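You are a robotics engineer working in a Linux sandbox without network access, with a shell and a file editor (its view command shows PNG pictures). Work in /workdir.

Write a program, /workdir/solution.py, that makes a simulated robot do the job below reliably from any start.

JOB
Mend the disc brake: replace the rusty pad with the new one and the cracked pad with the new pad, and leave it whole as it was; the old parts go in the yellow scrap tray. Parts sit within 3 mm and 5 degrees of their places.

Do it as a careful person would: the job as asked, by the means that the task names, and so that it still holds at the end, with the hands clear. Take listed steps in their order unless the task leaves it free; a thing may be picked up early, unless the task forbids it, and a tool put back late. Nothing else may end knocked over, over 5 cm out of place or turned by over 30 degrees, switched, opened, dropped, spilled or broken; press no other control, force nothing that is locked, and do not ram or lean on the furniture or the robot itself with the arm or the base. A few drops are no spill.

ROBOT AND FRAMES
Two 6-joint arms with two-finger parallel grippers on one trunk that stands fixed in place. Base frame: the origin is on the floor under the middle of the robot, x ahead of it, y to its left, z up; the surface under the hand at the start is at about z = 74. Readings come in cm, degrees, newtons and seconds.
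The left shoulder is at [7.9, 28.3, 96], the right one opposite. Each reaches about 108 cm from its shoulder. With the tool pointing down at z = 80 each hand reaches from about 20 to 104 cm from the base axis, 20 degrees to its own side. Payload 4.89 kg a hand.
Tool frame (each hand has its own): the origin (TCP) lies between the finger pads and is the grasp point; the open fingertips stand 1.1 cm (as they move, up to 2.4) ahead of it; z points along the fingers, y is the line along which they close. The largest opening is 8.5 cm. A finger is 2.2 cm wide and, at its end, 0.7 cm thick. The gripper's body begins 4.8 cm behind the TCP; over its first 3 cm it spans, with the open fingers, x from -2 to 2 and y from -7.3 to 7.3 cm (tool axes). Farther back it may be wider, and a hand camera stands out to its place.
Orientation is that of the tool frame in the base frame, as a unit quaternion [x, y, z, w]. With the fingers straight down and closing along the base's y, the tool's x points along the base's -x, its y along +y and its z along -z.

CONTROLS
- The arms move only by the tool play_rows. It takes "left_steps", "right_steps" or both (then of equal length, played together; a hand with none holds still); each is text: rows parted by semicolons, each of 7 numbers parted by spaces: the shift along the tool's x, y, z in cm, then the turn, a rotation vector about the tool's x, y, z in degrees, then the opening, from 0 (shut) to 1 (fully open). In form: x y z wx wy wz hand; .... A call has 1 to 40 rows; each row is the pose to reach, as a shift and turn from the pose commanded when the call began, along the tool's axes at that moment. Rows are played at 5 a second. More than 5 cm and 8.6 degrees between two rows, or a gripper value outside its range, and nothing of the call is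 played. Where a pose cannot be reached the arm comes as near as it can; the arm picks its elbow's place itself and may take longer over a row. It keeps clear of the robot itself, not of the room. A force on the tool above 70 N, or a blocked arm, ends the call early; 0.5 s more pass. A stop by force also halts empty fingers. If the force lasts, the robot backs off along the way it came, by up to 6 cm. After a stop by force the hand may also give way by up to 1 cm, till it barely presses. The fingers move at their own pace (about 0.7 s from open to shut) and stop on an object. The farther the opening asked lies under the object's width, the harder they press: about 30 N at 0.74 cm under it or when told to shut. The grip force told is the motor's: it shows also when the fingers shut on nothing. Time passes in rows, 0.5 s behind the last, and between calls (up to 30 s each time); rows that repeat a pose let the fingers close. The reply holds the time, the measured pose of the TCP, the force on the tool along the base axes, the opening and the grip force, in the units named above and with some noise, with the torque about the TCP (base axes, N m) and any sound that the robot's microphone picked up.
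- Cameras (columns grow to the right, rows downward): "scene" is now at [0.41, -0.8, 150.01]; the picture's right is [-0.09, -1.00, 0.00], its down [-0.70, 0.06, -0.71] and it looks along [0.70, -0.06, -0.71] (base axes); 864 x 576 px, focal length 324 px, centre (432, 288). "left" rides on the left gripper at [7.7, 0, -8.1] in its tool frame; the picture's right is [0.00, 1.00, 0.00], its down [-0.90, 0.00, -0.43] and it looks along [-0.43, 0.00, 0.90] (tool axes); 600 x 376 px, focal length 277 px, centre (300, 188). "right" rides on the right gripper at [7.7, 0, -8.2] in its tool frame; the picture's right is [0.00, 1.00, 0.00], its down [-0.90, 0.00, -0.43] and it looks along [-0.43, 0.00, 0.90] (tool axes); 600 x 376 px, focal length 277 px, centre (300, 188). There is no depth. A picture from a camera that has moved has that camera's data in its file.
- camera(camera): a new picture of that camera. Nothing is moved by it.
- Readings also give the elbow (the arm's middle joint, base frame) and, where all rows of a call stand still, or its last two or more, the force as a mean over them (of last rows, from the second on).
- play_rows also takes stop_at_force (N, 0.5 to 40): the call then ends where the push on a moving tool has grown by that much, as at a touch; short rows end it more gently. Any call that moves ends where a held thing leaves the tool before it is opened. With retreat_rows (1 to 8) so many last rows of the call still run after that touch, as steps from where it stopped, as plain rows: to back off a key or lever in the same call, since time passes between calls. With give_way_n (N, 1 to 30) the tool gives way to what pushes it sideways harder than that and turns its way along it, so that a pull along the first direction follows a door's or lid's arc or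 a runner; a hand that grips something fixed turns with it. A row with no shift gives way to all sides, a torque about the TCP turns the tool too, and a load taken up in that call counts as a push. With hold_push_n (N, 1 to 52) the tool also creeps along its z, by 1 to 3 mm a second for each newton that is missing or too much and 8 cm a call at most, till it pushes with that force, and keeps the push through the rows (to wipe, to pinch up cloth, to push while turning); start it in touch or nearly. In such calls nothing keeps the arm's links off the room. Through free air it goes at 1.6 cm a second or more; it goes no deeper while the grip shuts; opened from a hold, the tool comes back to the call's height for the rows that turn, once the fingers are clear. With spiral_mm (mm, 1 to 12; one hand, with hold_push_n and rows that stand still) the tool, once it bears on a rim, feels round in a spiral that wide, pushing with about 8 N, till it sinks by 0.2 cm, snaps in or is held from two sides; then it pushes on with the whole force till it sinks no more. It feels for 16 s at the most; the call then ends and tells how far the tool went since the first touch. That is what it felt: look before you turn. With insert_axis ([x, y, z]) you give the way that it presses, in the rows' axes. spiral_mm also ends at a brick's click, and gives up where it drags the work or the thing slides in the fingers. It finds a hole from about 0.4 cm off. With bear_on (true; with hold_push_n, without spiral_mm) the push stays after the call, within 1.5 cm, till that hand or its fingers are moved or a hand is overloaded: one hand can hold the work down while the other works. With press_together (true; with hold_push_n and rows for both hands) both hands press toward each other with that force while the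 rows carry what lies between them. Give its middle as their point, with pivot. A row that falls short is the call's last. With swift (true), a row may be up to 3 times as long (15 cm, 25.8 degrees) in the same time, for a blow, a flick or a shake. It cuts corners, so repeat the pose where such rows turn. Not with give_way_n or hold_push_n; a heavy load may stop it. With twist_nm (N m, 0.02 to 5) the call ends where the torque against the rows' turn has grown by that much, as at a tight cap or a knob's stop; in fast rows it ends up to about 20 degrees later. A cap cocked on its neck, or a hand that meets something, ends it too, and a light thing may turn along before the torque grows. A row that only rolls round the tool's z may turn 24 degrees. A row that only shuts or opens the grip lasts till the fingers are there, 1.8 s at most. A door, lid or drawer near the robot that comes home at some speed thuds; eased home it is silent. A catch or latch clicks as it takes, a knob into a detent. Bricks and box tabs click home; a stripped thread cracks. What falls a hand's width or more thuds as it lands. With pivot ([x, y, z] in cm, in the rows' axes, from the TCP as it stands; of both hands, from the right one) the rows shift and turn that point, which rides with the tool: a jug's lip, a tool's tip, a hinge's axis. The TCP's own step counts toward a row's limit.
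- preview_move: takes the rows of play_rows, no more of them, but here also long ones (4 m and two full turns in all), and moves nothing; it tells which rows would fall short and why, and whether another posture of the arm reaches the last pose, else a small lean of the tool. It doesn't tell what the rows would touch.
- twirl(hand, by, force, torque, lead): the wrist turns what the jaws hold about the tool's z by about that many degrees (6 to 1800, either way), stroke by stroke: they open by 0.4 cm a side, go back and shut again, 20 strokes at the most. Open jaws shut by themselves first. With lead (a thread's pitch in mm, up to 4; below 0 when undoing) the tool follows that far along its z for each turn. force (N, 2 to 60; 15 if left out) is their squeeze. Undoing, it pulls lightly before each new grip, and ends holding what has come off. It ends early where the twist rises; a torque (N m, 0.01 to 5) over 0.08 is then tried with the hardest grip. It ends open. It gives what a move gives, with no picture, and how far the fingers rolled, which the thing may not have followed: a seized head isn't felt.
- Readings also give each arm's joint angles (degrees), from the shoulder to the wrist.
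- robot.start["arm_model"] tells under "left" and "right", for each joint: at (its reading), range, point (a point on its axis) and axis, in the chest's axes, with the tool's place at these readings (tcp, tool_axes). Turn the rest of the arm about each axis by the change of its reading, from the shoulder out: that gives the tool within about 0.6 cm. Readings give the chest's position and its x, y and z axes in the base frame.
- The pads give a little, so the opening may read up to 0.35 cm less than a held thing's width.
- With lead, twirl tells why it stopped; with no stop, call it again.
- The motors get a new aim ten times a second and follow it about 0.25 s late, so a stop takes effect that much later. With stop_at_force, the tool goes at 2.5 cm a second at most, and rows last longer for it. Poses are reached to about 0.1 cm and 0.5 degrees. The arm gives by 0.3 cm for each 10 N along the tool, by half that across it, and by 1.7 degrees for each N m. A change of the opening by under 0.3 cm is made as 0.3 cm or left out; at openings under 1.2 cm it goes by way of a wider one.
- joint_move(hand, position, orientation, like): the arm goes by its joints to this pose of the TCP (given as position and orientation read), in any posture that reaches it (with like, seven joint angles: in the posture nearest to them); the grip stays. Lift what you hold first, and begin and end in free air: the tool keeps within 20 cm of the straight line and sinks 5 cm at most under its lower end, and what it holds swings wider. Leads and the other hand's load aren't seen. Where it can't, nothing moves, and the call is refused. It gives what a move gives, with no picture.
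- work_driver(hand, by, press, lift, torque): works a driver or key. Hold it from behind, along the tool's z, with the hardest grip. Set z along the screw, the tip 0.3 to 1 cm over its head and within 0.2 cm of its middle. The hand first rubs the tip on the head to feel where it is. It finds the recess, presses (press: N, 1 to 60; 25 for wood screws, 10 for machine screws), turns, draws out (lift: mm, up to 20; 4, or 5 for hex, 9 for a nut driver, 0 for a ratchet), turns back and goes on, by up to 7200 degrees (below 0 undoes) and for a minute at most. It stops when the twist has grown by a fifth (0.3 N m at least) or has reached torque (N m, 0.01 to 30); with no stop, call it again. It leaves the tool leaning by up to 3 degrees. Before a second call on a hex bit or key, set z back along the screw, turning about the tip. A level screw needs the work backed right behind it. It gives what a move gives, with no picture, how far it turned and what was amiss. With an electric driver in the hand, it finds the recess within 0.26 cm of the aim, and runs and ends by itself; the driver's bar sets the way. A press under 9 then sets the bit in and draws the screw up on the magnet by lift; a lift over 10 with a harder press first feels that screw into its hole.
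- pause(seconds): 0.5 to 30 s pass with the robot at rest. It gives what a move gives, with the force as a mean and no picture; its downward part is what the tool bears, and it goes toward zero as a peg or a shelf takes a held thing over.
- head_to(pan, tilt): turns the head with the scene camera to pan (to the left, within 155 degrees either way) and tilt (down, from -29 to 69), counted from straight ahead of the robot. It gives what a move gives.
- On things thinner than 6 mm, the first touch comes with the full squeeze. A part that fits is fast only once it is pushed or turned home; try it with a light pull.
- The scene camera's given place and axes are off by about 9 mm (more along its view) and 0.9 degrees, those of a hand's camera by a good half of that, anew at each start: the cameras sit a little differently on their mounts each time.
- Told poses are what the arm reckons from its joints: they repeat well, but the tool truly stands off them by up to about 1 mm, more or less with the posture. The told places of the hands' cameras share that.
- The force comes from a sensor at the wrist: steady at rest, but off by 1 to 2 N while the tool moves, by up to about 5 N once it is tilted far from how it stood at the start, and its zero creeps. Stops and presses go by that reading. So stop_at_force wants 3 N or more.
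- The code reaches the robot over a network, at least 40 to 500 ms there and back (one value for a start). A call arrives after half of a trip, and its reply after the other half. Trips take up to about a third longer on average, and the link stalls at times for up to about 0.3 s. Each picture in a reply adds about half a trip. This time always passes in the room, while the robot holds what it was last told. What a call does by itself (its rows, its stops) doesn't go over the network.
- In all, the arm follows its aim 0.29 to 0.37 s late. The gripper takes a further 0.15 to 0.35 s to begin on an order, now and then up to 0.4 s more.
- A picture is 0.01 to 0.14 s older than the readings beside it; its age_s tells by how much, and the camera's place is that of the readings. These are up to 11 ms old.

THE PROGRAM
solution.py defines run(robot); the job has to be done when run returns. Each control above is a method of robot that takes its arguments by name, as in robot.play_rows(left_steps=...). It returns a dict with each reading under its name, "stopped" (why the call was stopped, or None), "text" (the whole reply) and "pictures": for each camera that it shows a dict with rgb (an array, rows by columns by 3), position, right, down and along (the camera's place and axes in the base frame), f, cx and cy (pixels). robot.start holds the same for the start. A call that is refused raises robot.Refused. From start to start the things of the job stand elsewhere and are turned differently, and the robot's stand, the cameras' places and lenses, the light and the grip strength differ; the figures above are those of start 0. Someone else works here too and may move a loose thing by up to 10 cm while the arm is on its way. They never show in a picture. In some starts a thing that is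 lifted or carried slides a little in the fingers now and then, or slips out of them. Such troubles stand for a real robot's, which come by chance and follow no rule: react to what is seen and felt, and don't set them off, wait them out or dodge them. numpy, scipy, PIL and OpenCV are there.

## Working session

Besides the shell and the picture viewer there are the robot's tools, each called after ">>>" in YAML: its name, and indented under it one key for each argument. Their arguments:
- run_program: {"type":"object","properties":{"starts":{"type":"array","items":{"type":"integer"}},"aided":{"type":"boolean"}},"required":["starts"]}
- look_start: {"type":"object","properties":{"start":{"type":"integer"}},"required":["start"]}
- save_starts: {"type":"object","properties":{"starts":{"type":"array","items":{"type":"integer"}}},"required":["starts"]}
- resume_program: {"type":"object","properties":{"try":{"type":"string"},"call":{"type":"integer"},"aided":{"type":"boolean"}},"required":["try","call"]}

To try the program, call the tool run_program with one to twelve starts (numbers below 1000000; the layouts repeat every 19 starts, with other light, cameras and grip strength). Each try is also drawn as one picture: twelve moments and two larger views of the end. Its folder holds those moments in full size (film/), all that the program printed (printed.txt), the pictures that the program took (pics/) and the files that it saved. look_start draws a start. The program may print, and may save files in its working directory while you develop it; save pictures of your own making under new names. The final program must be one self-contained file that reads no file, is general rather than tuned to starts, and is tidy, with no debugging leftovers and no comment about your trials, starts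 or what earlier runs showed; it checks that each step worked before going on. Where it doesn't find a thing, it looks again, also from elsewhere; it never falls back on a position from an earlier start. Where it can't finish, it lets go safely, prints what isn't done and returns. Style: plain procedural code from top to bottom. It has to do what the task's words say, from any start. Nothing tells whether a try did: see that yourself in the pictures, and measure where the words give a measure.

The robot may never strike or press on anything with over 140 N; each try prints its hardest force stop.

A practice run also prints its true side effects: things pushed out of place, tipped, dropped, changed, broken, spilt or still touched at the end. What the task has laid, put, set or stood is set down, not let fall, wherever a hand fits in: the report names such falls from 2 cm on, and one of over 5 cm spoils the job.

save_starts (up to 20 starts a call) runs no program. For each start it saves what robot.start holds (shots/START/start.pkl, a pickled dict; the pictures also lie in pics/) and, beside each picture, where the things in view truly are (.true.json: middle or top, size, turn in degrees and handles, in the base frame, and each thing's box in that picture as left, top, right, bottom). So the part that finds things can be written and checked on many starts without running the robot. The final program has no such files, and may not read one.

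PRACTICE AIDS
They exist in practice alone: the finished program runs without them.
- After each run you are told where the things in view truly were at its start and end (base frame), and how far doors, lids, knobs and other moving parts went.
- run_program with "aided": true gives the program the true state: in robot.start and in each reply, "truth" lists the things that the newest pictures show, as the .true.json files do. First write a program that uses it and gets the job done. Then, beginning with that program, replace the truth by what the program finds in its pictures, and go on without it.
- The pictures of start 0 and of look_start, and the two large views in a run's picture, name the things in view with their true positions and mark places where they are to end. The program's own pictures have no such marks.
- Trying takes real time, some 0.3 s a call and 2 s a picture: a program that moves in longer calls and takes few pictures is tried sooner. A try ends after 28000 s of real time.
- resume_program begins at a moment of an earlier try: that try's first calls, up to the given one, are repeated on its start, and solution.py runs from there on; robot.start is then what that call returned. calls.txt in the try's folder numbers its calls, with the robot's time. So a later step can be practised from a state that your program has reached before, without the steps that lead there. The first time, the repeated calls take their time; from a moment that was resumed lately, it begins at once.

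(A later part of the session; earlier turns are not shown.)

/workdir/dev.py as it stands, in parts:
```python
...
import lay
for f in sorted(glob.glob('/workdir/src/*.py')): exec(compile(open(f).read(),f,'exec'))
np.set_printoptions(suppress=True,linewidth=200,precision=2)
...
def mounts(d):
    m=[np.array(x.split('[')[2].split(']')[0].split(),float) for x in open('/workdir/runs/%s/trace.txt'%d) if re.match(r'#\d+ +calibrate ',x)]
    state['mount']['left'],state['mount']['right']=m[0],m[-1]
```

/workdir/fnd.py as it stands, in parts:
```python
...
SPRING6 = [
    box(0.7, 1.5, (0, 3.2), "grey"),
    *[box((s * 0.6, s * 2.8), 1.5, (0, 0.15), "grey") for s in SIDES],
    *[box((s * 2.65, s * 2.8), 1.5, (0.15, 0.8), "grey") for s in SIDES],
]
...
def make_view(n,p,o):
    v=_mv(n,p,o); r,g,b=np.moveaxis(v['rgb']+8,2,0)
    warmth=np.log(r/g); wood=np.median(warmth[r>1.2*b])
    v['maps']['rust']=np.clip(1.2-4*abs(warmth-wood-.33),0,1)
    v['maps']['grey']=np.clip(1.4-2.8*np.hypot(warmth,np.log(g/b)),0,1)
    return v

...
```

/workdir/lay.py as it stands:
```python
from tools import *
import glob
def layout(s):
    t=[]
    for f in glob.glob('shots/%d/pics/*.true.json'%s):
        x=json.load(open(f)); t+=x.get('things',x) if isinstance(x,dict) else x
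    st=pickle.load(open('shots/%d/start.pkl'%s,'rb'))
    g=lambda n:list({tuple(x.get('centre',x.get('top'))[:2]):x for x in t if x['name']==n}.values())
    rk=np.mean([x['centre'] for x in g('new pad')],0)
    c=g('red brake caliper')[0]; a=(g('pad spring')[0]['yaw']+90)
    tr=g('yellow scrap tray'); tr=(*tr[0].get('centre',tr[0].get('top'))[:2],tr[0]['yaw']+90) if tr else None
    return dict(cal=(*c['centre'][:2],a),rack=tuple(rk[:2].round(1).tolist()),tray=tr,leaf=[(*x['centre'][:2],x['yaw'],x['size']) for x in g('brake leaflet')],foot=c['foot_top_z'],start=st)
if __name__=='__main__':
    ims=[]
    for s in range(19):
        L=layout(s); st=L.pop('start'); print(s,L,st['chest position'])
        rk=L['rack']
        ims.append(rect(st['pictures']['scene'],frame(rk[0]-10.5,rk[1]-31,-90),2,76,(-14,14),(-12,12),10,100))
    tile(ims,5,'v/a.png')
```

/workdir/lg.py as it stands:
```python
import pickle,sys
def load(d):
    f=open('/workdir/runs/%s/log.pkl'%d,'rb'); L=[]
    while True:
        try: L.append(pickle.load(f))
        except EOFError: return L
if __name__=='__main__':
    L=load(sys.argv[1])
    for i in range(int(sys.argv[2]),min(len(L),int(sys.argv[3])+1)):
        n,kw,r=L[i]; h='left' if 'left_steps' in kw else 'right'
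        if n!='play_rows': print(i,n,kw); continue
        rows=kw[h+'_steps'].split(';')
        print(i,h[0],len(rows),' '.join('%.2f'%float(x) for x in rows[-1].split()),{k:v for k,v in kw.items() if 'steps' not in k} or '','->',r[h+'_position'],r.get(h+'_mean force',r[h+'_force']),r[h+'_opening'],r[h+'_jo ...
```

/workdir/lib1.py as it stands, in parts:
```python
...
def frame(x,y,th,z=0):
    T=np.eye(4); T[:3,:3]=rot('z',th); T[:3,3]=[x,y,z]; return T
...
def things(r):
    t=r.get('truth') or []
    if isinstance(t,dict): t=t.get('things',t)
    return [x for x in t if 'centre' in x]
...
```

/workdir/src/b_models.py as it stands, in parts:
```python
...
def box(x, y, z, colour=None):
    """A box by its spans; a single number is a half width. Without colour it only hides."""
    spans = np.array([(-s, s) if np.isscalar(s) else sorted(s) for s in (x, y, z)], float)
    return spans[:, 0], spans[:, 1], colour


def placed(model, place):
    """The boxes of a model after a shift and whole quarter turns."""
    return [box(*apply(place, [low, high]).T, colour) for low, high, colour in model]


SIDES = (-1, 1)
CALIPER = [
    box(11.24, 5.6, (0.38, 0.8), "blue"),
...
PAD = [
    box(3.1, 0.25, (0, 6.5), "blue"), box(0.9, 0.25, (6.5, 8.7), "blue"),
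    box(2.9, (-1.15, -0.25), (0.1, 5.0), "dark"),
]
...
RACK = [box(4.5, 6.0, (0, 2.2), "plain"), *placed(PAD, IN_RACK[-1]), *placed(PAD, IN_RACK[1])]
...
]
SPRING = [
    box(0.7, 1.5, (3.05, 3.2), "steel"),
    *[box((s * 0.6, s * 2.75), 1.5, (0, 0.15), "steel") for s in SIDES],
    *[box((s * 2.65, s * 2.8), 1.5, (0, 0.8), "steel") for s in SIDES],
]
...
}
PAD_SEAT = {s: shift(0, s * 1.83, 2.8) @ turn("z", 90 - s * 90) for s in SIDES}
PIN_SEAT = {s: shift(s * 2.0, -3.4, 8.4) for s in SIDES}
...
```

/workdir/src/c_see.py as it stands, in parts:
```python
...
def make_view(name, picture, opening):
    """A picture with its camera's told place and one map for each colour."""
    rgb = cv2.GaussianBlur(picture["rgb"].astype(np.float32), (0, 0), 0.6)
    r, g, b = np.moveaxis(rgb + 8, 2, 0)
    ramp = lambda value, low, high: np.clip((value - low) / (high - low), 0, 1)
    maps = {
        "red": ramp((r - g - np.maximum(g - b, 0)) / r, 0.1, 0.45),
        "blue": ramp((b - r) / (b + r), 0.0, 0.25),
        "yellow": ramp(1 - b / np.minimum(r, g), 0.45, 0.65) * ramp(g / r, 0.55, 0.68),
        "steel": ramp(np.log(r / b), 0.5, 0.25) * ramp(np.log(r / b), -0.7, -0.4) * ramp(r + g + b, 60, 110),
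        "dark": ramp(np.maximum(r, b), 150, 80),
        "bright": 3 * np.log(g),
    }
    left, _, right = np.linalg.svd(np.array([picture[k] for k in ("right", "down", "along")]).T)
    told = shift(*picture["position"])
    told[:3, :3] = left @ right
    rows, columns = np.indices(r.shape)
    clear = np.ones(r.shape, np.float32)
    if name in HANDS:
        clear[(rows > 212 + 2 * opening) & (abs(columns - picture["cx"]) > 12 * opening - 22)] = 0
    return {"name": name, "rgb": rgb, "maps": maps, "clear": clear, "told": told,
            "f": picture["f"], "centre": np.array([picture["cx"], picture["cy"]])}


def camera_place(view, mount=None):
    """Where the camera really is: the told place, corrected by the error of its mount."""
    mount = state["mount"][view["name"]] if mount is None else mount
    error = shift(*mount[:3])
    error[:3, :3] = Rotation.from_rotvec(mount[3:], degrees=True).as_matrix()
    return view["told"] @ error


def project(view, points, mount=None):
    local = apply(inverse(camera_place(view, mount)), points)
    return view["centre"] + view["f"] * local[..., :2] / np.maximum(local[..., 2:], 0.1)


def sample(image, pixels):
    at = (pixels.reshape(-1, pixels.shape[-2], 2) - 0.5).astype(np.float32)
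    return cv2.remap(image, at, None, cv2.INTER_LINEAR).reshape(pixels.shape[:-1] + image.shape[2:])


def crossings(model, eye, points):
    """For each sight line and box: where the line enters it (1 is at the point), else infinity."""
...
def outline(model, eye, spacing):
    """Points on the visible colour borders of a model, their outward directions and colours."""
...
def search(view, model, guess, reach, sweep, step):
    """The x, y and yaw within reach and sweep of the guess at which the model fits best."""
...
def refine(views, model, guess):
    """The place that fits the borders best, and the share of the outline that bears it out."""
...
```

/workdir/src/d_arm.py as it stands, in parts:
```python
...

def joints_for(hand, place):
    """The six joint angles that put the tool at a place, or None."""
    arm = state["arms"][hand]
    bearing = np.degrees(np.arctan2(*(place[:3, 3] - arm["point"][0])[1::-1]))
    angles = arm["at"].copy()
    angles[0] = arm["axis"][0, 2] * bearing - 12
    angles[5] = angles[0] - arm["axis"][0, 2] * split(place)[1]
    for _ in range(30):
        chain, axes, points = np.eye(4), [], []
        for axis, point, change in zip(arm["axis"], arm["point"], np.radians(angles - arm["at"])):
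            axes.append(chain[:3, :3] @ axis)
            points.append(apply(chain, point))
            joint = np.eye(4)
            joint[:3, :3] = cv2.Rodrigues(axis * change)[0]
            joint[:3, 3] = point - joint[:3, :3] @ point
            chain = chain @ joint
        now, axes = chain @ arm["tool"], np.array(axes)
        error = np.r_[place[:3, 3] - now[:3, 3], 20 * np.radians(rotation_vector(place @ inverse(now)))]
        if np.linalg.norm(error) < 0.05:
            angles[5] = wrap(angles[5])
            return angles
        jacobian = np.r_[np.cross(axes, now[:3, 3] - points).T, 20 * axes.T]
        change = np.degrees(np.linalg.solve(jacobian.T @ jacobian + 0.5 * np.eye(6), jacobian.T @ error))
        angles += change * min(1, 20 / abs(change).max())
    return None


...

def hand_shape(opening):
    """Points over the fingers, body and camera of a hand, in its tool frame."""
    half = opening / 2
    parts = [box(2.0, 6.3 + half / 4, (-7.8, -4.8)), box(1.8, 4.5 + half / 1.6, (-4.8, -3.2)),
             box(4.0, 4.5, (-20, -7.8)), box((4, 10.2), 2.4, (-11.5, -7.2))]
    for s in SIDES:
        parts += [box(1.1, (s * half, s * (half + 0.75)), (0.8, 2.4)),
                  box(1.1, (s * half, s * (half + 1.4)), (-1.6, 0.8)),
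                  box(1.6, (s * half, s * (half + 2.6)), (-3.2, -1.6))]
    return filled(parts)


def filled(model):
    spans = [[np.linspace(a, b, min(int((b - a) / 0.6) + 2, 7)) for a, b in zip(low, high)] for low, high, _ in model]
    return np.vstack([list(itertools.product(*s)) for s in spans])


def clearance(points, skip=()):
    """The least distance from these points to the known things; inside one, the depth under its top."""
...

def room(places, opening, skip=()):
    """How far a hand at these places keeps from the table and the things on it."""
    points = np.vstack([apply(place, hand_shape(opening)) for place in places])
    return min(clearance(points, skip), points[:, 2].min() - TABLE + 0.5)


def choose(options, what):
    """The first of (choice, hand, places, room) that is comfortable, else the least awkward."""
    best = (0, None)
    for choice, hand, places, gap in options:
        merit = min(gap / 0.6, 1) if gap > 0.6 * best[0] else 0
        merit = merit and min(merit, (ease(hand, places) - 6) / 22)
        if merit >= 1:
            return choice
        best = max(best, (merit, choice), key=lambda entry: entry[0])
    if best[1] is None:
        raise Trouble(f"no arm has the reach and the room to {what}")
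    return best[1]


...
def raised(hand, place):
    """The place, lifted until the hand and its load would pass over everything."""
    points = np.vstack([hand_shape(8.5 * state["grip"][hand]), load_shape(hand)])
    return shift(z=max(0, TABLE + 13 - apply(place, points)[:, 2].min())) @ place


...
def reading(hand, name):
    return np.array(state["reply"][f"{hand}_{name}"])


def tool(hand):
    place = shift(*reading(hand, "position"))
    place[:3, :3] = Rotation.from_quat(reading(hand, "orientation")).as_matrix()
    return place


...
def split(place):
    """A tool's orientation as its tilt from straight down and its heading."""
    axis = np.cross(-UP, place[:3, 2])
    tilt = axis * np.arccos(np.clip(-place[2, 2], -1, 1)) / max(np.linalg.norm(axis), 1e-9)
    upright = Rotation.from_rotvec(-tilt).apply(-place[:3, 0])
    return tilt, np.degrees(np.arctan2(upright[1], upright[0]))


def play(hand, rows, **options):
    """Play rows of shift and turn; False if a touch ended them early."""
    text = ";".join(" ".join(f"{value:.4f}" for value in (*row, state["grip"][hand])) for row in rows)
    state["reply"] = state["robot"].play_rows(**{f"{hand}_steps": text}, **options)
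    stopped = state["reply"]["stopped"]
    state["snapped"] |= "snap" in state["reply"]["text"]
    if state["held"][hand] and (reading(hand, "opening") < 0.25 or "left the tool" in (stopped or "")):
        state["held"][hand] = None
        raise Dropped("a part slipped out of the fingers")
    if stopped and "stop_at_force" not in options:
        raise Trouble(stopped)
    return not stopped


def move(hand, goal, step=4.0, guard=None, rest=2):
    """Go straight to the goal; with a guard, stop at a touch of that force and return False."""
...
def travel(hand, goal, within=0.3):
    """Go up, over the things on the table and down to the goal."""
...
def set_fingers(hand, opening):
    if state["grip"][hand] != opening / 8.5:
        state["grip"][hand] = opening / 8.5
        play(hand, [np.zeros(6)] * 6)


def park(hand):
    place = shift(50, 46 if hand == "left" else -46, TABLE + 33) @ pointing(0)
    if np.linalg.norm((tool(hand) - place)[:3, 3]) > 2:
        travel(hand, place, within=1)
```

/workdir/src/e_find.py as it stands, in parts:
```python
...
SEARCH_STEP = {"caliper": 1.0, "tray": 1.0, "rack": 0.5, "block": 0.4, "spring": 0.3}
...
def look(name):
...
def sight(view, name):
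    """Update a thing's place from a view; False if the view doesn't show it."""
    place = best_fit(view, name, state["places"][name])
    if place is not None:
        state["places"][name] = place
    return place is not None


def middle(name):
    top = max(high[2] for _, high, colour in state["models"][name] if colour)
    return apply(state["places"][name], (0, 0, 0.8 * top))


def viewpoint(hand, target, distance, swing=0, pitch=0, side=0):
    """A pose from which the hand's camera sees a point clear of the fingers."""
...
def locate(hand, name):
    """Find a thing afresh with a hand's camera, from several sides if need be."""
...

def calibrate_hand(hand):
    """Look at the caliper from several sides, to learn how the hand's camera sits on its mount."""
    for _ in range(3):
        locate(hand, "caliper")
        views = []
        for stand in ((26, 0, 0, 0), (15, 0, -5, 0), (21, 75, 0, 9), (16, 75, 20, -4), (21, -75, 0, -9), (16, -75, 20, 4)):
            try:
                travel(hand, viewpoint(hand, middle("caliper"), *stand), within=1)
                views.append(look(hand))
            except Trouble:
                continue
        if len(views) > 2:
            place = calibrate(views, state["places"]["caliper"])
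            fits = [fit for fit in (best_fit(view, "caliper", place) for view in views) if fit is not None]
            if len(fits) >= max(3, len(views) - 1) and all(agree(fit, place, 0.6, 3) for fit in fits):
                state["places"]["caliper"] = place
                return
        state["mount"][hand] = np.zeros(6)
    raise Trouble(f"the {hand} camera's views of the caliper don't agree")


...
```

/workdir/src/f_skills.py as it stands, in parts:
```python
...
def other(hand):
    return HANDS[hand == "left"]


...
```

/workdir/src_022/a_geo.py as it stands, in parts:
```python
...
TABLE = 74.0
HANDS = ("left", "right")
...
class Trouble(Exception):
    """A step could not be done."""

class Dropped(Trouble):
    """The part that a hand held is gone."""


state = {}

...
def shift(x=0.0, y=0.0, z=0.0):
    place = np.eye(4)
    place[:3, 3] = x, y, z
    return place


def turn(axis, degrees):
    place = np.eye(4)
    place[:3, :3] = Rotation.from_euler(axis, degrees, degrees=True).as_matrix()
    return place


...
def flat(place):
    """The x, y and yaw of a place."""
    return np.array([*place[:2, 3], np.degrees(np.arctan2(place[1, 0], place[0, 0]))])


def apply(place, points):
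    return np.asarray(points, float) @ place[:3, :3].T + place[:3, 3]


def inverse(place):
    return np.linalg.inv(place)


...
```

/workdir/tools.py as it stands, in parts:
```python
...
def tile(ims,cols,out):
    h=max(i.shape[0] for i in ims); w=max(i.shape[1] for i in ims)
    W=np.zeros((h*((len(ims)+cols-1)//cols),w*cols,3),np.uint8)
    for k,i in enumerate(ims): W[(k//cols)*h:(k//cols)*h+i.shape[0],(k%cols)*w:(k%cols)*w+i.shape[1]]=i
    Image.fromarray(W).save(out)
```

```bash
cd /workdir && cp -r src src_026
cat > t16.py <<'E'
from dev import *
import os
exec(open('fnd.py').read())
R={'rack':[],'spring':[]}
for d in sorted(os.listdir('runs')):
    if d[:3] not in ('023','025'): continue
    T=open('runs/%s/trace.txt'%d).read().split('\n'); L=lg.load(d); mounts(d); state['places']={}; state['models']={}; nr=0
    for j,x in enumerate(T):
        m=re.match(r'#(\d+) +sight (\w+) (rack|spring) True',x)
        if not m: continue
        i=int(m.group(1)); r=L[i][2]; cam=m.group(2); name=m.group(3)
        last=[q[2] for q in L[:i] if 'left_position' in q[2]][-1]
        g=np.array(T[j-2].split('[')[1].split(']')[0].split(),float)
        v=make_view(cam,r['pictures'][cam],last[cam+'_opening'])
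        if name=='rack':
            nr+=1
            if nr>2: continue
            A=RACK; B=[(l,h,'grey' if c=='dark' else c) for l,h,c in RACK]; C=B
        else: A=SPRING; B=[(l,h,'grey') for l,h,c in SPRING]; C=SPRING6
        o=[]
        for M in (A,B,C):
            g2=search(v,M,g+(3,-2,8),11,25,SEARCH_STEP[name])[0]; p,s=refine([v],M,g2); o+=[*(flat(p)-g),s]
        t=r['truth']; t=t['things'] if isinstance(t,dict) else t
        c=[q['centre'] for q in t if q['name']=='pad spring']
        if name=='spring' and c: print(d,i,np.array(o),g[:2]-c[0][:2])
        R[name].append(o)
X=np.array(R['rack']); print(len(X),X.mean(0),'\n',abs(X).max(0),X[:,3::4].min(0))
E
python t16.py
```

```text
023_start12 231 [ 0.01  0.   -0.03  0.78  0.01  0.03 -0.88  0.76 -0.01  0.   -0.26  0.79] [-0.08  0.15]
023_start14 225 [ 0.    0.   -0.01  0.8   0.01  0.   -0.01  0.79  0.   -0.    0.06  0.77] [-0.12 -0.28]
023_start15 227 [-0.    0.   -0.06  0.65 -0.    0.   -0.03  0.67 -0.    0.   -0.04  0.63] [-0.05  0.07]
023_start16 225 [ 0.    0.01  0.08  0.78  0.01  0.02 -0.26  0.78  0.04  0.01 -0.27  0.82] [-0.12  0.12]
023_start18 230 [ 0.    0.    0.03  0.81 -0.   -0.    0.01  0.81 -0.01  0.   -0.13  0.82] [-0.05  0.06]
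023_start6 228 [-0.01  0.    0.01  0.76 -0.    0.   -0.01  0.77 -0.01  0.   -0.01  0.78] [ 0.03 -0.19]
023_start6 235 [ 9.19  5.31  3.78  0.18 12.51  0.34  7.04  0.31 12.56  5.09  7.11  0.49] [-1.97 -9.59]
023_start6 239 [ 0.    0.   -0.01  0.85 -0.    0.   -0.04  0.81  0.   -0.   -0.05  0.86] [ 0.   -0.14]
025_start21 225 [-0.    0.   -0.01  0.84  0.    0.   -0.09  0.79 -0.    0.01 -0.05  0.77] [ 0.06 -0.05]
025_start22 235 [ 0.   -0.    0.03  0.8  -0.02  0.01 -0.32  0.84 -0.01 -0.01  0.15  0.81] [-0.17  0.  ]
025_start24 230 [ 0.   -0.01 -0.01  0.81 -0.01 -0.01 -0.02  0.82 -0.   -0.   -0.03  0.83] [0.12 0.1 ]
025_start26 238 [ 0.    0.01  0.    0.74 -0.    0.01  0.01  0.74 -0.    0.01  0.    0.8 ] [ 0.04 -0.07]
025_start28 225 [ 0.    0.    0.01  0.79  0.    0.   -0.04  0.8  -0.   -0.    0.07  0.82] [0.09 0.07]
025_start30 237 [-0.01  0.    0.02  0.82  0.   -0.   -0.07  0.77 -0.01 -0.01 -0.03  0.77] [-0.12 -0.07]
025_start35 233 [-0.01 -0.    0.03  0.78 -0.01 -0.   -0.01  0.75 -0.   -0.    0.03  0.74] [-0.07  0.06]
36 [-0.3  -0.27 -0.47  0.63 -0.3  -0.26 -0.57  0.65 -0.3  -0.26 -0.57  0.65] 
 [3.75 3.93 7.   0.77 3.76 3.92 8.27 0.78 3.76 3.92 8.27 0.78] [0.5  0.34 0.34]
```

```bash
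cd /workdir && git init -q 2>/dev/null; mv src/g_run.py src/h_run.py && python - <<'E'
def sub(f,a,b,n=1):
    f='/workdir/src/'+f; s=open(f).read(); assert s.count(a)==n,(f,a,s.count(a)); open(f,'w').write(s.replace(a,b))
def between(f,a,b,new):
    f='/workdir/src/'+f; s=open(f).read(); i=s.index(a); j=s.index(b,i) if b else len(s); open(f,'w').write(s[:i]+new+s[j:])

# ---- models
sub('b_models.py','''SIDES = (-1, 1)
''','''def corners(model):
    return np.array([corner for low, high, _ in model for corner in itertools.product(*zip(low, high))])


def centre(model):
    return (corners(model).min(0) + corners(model).max(0)) / 2


SIDES = (-1, 1)
''')
between('b_models.py','PAD = [','IN_RACK','''PAD, OLD_PAD = ([box(3.1, 0.25, (0, 6.5), colour), box(0.9, 0.25, (6.5, 8.7), colour),
                 box(2.9, (-1.15, -0.25), (0.1, 5.0), "grey")] for colour in ("blue", "rust"))
''')
between('b_models.py','SPRING = [','PAD_SEAT','''SPRING = [box(0.7, 1.5, (0, 3.2), "grey"),
          *[box((s * x, s * 2.8), 1.5, z, "grey") for s in SIDES for x, z in ((0.6, (0, 0.15)), (2.65, (0.15, 0.8)))]]
SPRING_EDGE = [box((s * a, s * b), (1.4, 1.5), z, "grey") for s in SIDES for a, b, z in (
    (0, 0.7, (3.03, 3.2)), (0.53, 0.7, (0, 3.2)), (0.53, 2.8, (0, 0.17)), (2.63, 2.8, (0, 0.8)))]
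PIN = [box(0.55, (-1.8, 0), 0.55, "grey"), box(0.26, (0, 6.9), 0.26, "grey")]

# width: where the job grips a part. looks: what shows of it, the half width of its slimmest
# feature, and the tilts about x and y at which it rests on a table. holds: a point, a heading,
# a width and a depth for each way to pick it up. berths: tilts to set it down at, the best first.
PAD_HOLDS = [((0, 0, 4.2), 90, 6.2, 0.8)]
FLAT = [(90, 0), (-90, 0)]
PARTS = {
    "pin": {"model": PIN, "width": 1.2, "looks": [(PIN, 0.22, [(-3, 0)])]},
    "spring": {"model": SPRING, "width": 1.4,
               "looks": [(SPRING, 0.6, [(0, 0), (0, 132)]), (SPRING_EDGE, 0.09, [(90, 0)])],
               "holds": [((0, 0, 2.0), 90, 1.4, 0.9), ((0, 0, 1.7), 0, 3.0, 1.1)],
               "berths": [[(0, 0)], [(0, 35), (0, -35), (20, 0), (-20, 0)], [*FLAT, (0, 132), (0, -132)]]},
    "old pad": {"model": OLD_PAD, "width": 1.8, "looks": [(OLD_PAD, 1, FLAT)],
                "holds": PAD_HOLDS, "berths": [FLAT, [(0, 0)]]},
    "new pad": {"model": PAD, "width": 1.8, "looks": [(PAD, 1, [*FLAT, (0, 0)])],
                "holds": PAD_HOLDS, "berths": [[(0, 0)], FLAT]},
}
''')

# ---- seeing
between('c_see.py','    maps = {','    left, _, right','''    warmth = np.log(r / g)
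    wood = np.median(warmth[r >= min(1.2, (r / b).max()) * b - 1])
    maps = {
        "red": ramp((r - g - np.maximum(g - b, 0)) / r, 0.1, 0.45),
        "blue": ramp((b - r) / (b + r), 0.0, 0.25),
        "yellow": ramp(1 - b / np.minimum(r, g), 0.45, 0.65) * ramp(g / r, 0.55, 0.68),
        "grey": ramp(np.hypot(warmth, np.log(g / b)), 0.5, 0.14),
        "rust": ramp(abs(warmth - wood - 0.33), 0.3, 0.05),
        "bright": 3 * np.log(g),
    }
''')
sub('c_see.py','''def project(view, points, mount=None):
    local = apply(inverse(camera_place(view, mount)), points)
    return view["centre"] + view["f"] * local[..., :2] / np.maximum(local[..., 2:], 0.1)
''','''def pixels_of(view, local):
    return view["centre"] + view["f"] * local[..., :2] / np.maximum(local[..., 2:], 0.1)


def project(view, points, mount=None):
    return pixels_of(view, apply(inverse(camera_place(view, mount)), points))
''')
sub('c_see.py','''    at = (pixels.reshape(-1, pixels.shape[-2], 2) - 0.5).astype(np.float32)
''','''    at = np.clip(pixels.reshape(-1, pixels.shape[-2], 2) - 0.5, -9, 9999).astype(np.float32)
''')
open('/workdir/src/c_see.py','a').write('''
# ---------------------------------------------------------------- seeing a part that lies anyhow

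PART_COLOURS = ["blue", "grey", "rust"]
SIGHT_LINES = np.array([turn("z", 137.5 * k) @ turn("y", np.degrees(np.arccos(1 - (k + 0.5) / 150)))
                        for k in range(300)])[:, :3, 2]


def depth_map(view):
    """How far off the known surface is in each pixel; one that could pass for a part counts as nearer."""
    camera = camera_place(view)
    rows, columns = (index[1::2, 1::2] for index in np.indices(view["clear"].shape))
    rays = (np.c_[columns.ravel(), rows.ravel()] - view["centre"]) / view["f"]
    points = np.vstack([camera[:3, 3], apply(camera, np.c_[rays, np.ones(len(rays))])])
    depth = (points[0, 2] - TABLE) / np.maximum(points[0, 2] - points[1:, 2], 1e-3)
    for name, place in state["places"].items():
        local = apply(inverse(place), points)
        for part in state["models"][name]:
            margin = 1.2 if part[2] in (None, *PART_COLOURS) else 0
            depth = np.minimum(depth, crossings([part], local[0], local[1:])[:, 0] - margin)
    return cv2.resize(depth.reshape(rows.shape).astype(np.float32), view["clear"].shape[::-1], interpolation=cv2.INTER_NEAREST)


def outlines(model):
    """Points, outward directions and colour numbers of a model's outline along each sight line."""
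    rows = []
    for line in SIGHT_LINES:
        points, outward, colours = outline(model, 30 * line, 0.25)
        pick = np.linspace(0, len(points) - 1, 96).round().astype(int)
        rows.append((points[pick], outward[pick], np.searchsorted(PART_COLOURS, colours[pick])))
    return [np.array(column) for column in zip(*rows)]


def likeness(views, shapes, poses, inside, outside):
    """For each pose: how well the views differ between just inside and just outside its outline."""
    total = count = 0
    for view in views:
        local = inverse(camera_place(view)) @ poses
        turns, spots = local[:, :3, :3], local[:, :3, 3]
        line = (np.einsum("hij,hi->hj", turns, -spots) @ SIGHT_LINES.T).argmax(1)
        points, outward, colours = (column[line, ::3 if outside > 0.4 else 1] for column in shapes)
        ends = [(points + s * outward) @ turns.transpose(0, 2, 1) + spots[:, None] for s in (-inside, outside)]
        inner, outer = (pixels_of(view, end) for end in ends)
        seen = sample(view["clear"], inner) * sample(view["clear"], outer) * (ends[0][..., 2] < sample(view["depth"], inner) + 0.3)
        spread = 2 * int((outside - inside) * view["f"] / max(np.median(spots[:, 2]), 10) / 2) + 1
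        maps = cv2.dilate(view["stack"], np.ones((spread, spread)))
        colour = np.take_along_axis(sample(maps, inner) - sample(maps, outer), colours[..., None], 2)[..., 0]
        tone = np.minimum(np.linalg.norm(sample(view["tones"], inner) - sample(view["tones"], outer), axis=2), 0.6)
        total, count = total + ((colour + tone / 1.5) * seen).mean(1), count + seen.mean(1)
    return 1.7 * total / (count + 2.1)


def hunt(views, kind, near, reach, spurned=()):
    """The best score and place of a part around a point, resting on the table or leaning on things."""
    for view in views:
        if "depth" not in view:
            view.update(depth=depth_map(view), tones=np.log(view["rgb"] + 20),
                        stack=np.dstack([view["maps"][colour] for colour in PART_COLOURS]))
    chance, count, found = np.random.default_rng(0), 30000, []
    centred = shift(*-centre(PARTS[kind]["model"]))
    body = placed(PARTS[kind]["model"], centred)
    size = np.linalg.norm(corners(body), axis=1).max()
    floor = lambda poses: TABLE - (poses[:, 2, :3] @ corners(body).T).min(1)
    for model, slim, rests in PARTS[kind]["looks"]:
        shapes = outlines(placed(model, centred))

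        def rate(poses, width):
            batches = np.array_split(poses, len(poses) // 4000 + 1)
            scores = np.concatenate([likeness(views, shapes, batch, min(slim, width), width) for batch in batches])
            for spot in spurned:
                scores[np.linalg.norm(poses[:, :3, 3] - spot, axis=1) < 3] = -1
            return scores - 0.004 * np.linalg.norm(poses[:, :2, 3] - near[:2], axis=1)

        for leaning in (False, True):
            poses = np.tile(np.eye(4), (count, 1, 1))
            resting = Rotation.from_euler("xyz", np.c_[chance.choice(rests, count), chance.uniform(0, 360, count)], degrees=True)
            poses[:, :3, :3] = (Rotation.from_quat(chance.normal(size=(count, 4))) if leaning else resting).as_matrix()
            poses[:, :2, 3] = chance.normal(near[:2], reach / 2, (count, 2))
            poses[:, 2, 3] = floor(poses) + leaning * 10 * chance.random(count) ** 2
            scores = rate(poses, size / 5)
            for keep, rounds, width in ((800, 5, size / 6), (250, 8, size / 9), (50, 14, 0.33), (8, 30, 0.22)):
                poses = poses[np.argsort(-scores)[:keep]]
                for _ in range(rounds):
                    trials = poses.repeat(8, 0)
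                    steps = chance.normal(0, width, (8 * keep, 6)) * np.tile(np.linspace(0, 1, 8), keep)[:, None]
                    trials[:, :3, :3] = Rotation.from_rotvec(steps[:, 3:] * (leaning, leaning, 1) * 1.5 / size).as_matrix() @ trials[:, :3, :3]
                    trials[:, :3, 3] += 0.7 * steps[:, :3]
                    trials[:, 2, 3] = np.maximum(leaning * trials[:, 2, 3], floor(trials))
                    scores = rate(trials, width).reshape(keep, 8)
                    poses, scores = trials[8 * np.arange(keep) + scores.argmax(1)], scores.max(1)
            for score, pose in zip(scores, poses):
                trust = 1.05 if not leaning else 1 if clearance(apply(pose, filled(body))) < 1 else 0.7
                found.append((trust * score, pose @ centred))
    return max(found, key=lambda entry: entry[0])

''')

# ---- arm
between('d_arm.py','def hand_shape','def filled','''def fingertips(width):
    """How far the fingertips stand ahead of the tool's origin at this opening."""
    return 2.4 - 1.3 * (max(width, 0) / 8.5) ** 2.4


def hand_shape(width):
    """Points over the fingers, body and camera of a hand about to grip this width, in its tool frame."""
    half = (width + GAP) / 2
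    parts = [box(2.0, 6.3 + min(half / 4, 1), (-7.8, -4.8)), box(1.8, 4.5 + half / 1.6, (-4.8, -3.2)),
             box(4.0, 4.5, (-20, -7.8)), box((4, 10.2), 2.4, (-11.5, -7.2))]
    for s in SIDES:
        parts += [box(1.1, (s * half, s * (half + 0.75)), (0.8, fingertips(width))),
                  box(1.1, (s * half, s * (half + 1.4)), (-1.6, 0.8)),
                  box(1.6, (s * half, s * (half + 2.6)), (-3.2, -1.6))]
    return filled(parts)


''')
sub('d_arm.py','''def joints_for(hand, place):''','''GAP = 1.35


def joints_for(hand, place):''')
between('d_arm.py','def room(','def choose','''def room(places, width, skip=()):
    """How far a hand at these places keeps from the table and the things on it."""
    points = np.vstack([apply(place, hand_shape(width)) for place in places])
    return min(clearance(points, skip), points[:, 2].min() - TABLE)


''')
sub('d_arm.py','hand_shape(8.5 * state["grip"][hand])','hand_shape(8.5 * state["grip"][hand] - GAP)')
between('d_arm.py','    state["reply"] = state["robot"].play_rows','    if stopped and','''    try:
        state["reply"] = state["robot"].play_rows(**{f"{hand}_steps": text}, **options)
    except state["robot"].Refused as refusal:
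        raise Trouble(f"a move was refused ({refusal})") from None
    stopped = state["reply"]["stopped"]
    state["snapped"] |= "snap" in state["reply"]["text"]
    if state["held"][hand]:
        state["astray"] = (tool(hand) @ state["held"][hand]["at"])[:3, 3]
        if reading(hand, "opening") < 0.25 or "left the tool" in (stopped or ""):
            kind, state["held"][hand] = state["held"][hand]["kind"], None
            raise Trouble(f"the {kind} slipped out of the fingers")
''')
between('a_geo.py','class Dropped','state = {}','')

# ---- finding
sub('e_find.py','''    if place is not None:
        state["places"][name] = place
    return place is not None
''','''    if place is None:
        return False
    if name == "tray" and "old pad" in state["places"]:
        state["places"]["old pad"] = place @ inverse(state["places"]["tray"]) @ state["places"]["old pad"]
    state["places"][name] = place
    return True
''')
between('e_find.py','def calibrate_hand','        if len(views) > 2','''def look_round(hand, target, stands):
    """Views of a point from those of the stands that the hand can reach."""
    views = []
    for stand in stands:
        with contextlib.suppress(Trouble):
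            travel(hand, viewpoint(hand, target, *stand), within=1)
            views.append(look(hand))
    return views


def calibrate_hand(hand):
    """Look at the caliper from several sides, to learn how the hand's camera sits on its mount."""
    for _ in range(3):
        locate(hand, "caliper")
        views = look_round(hand, middle("caliper"), (
            (26, 0, 0, 0), (15, 0, -5, 0), (21, 75, 0, 9), (16, 75, 20, -4), (21, -75, 0, -9), (16, -75, 20, 4)))
''')
open('/workdir/src/e_find.py','a').write('''
def study(spot, distance):
    """Three views of a spot on the table, by the hand on its side."""
    hand = HANDS[int(spot[1] < 4)]
    park(other(hand))
    travel(hand, raised(hand, tool(hand)), within=1)
    set_fingers(hand, 8.5)
    return look_round(hand, spot, [(distance, 0, 0), (distance - 2, 75, 15), (distance - 2, -75, 15)])


def find_part(kind, spots):
    """Search around each spot for a part, and make sure of it from close by; None if it doesn't show."""
    spurned = []
    for x, y, *_ in spots:
        views = study(np.array([x, y, TABLE + 2]), 42)
        for _ in range(3 if views else 0):
            score, place = hunt(views, kind, np.array([x, y]), 20, spurned)
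            if score < 0.42:
                break
            spot = apply(place, centre(PARTS[kind]["model"]))
            close = study(spot, 27)
            score, place = hunt(close or views, kind, spot, 3)
            if score > 0.66:
                return place
            spurned.append(spot)
    return None

''')
E
cat src/b_models.py | tail -32 | head -3; grep -n '"opening"\|Dropped\|"pad"' src/*.py
```

```text
TRAY = [
    box(8.8, 6.8, (0, 0.4), "yellow"),
    *[box((s * 8.7, s * (8.9 + w)), 6.9 + w, z, "yellow") for s in SIDES for w, z in ((0, (0, 2.7)), (0.6, (2.7, 3)))],
src/d_arm.py:148:        if reading(hand, "opening") < 0.25 or "left the tool" in (stopped or ""):
src/e_find.py:9:    view = make_view(name, picture, reading(name, "opening") if name in HANDS else 0)
src/f_skills.py:29:        set_fingers(hand, part["opening"])
src/f_skills.py:38:            if abs(reading(hand, "opening") - part["width"]) < 0.25:
src/f_skills.py:41:            set_fingers(hand, part["opening"])
src/f_skills.py:60:    opening = PARTS[state["held"][hand]["kind"]]["opening"]
src/f_skills.py:240:    set_fingers("right", PARTS["pin"]["opening"])
src/f_skills.py:243:    if reading("right", "opening") > 0.4:
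src/f_skills.py:244:        set_fingers("right", PARTS["pin"]["opening"])
src/f_skills.py:335:    lift_out(hand, grasp(hand, "caliper", PAD_SEAT[side], grip, "pad"), 7.5)
src/f_skills.py:361:    lift_out(hand, grasp(hand, "rack", IN_RACK[slot], grip, "pad"), 3)
```

```bash
cd /workdir; ls; wc -l src/* src_026/*; cat mk.sh
```

```text
chk1.py
crop.py
dd.py
dev.py
drops.pkl
e1.py
e10.py
e2.py
e3.py
e4.py
e5.py
e6.py
e7.py
e8.py
e9.py
ev.sh
fit0.py
fnd.py
found_new.pkl
found_spr.pkl
good.pkl
hooks.py
kin.py
lay.py
lg.py
lib0.py
lib1.py
mk.sh
mont.py
o1.txt
o2.txt
pics
reach.py
reach2.py
res.npy
runs
shots
sightings.pkl
solution.py
src
src_022
src_026
start0
summ.py
t1.py
t10.py
t11.py
t12.py
t13.py
t14.py
t15.py
t16.py
t2.py
t3.py
t4.py
t5.py
t6.py
t7.py
t8.py
t8a.py
t9.py
tools.py
tr.sh
v
var.py
x0.npy
x1.py
x2.py
    74 src/a_geo.py
    71 src/b_models.py
   279 src/c_see.py
   224 src/d_arm.py
   167 src/e_find.py
   382 src/f_skills.py
    40 src/h_run.py
    78 src_026/a_geo.py
    54 src_026/b_models.py
   179 src_026/c_see.py
   211 src_026/d_arm.py
   132 src_026/e_find.py
   382 src_026/f_skills.py
    40 src_026/g_run.py
  2313 total
#!/bin/sh
# sh mk.sh final | sh mk.sh dev [try call] [extra.py]
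cd /workdir
cat src/*.py > solution.py
[ "$1" = final ] && exit 0
if [ -n "$2" ] && [ "$2" != - ]; then echo "REPLAY=('/workdir/runs/$2',$3)" >> solution.py; else echo "REPLAY=None" >> solution.py; fi
[ -n "$4" ] && cat $4 >> solution.py
cat hooks.py >> solution.py
```

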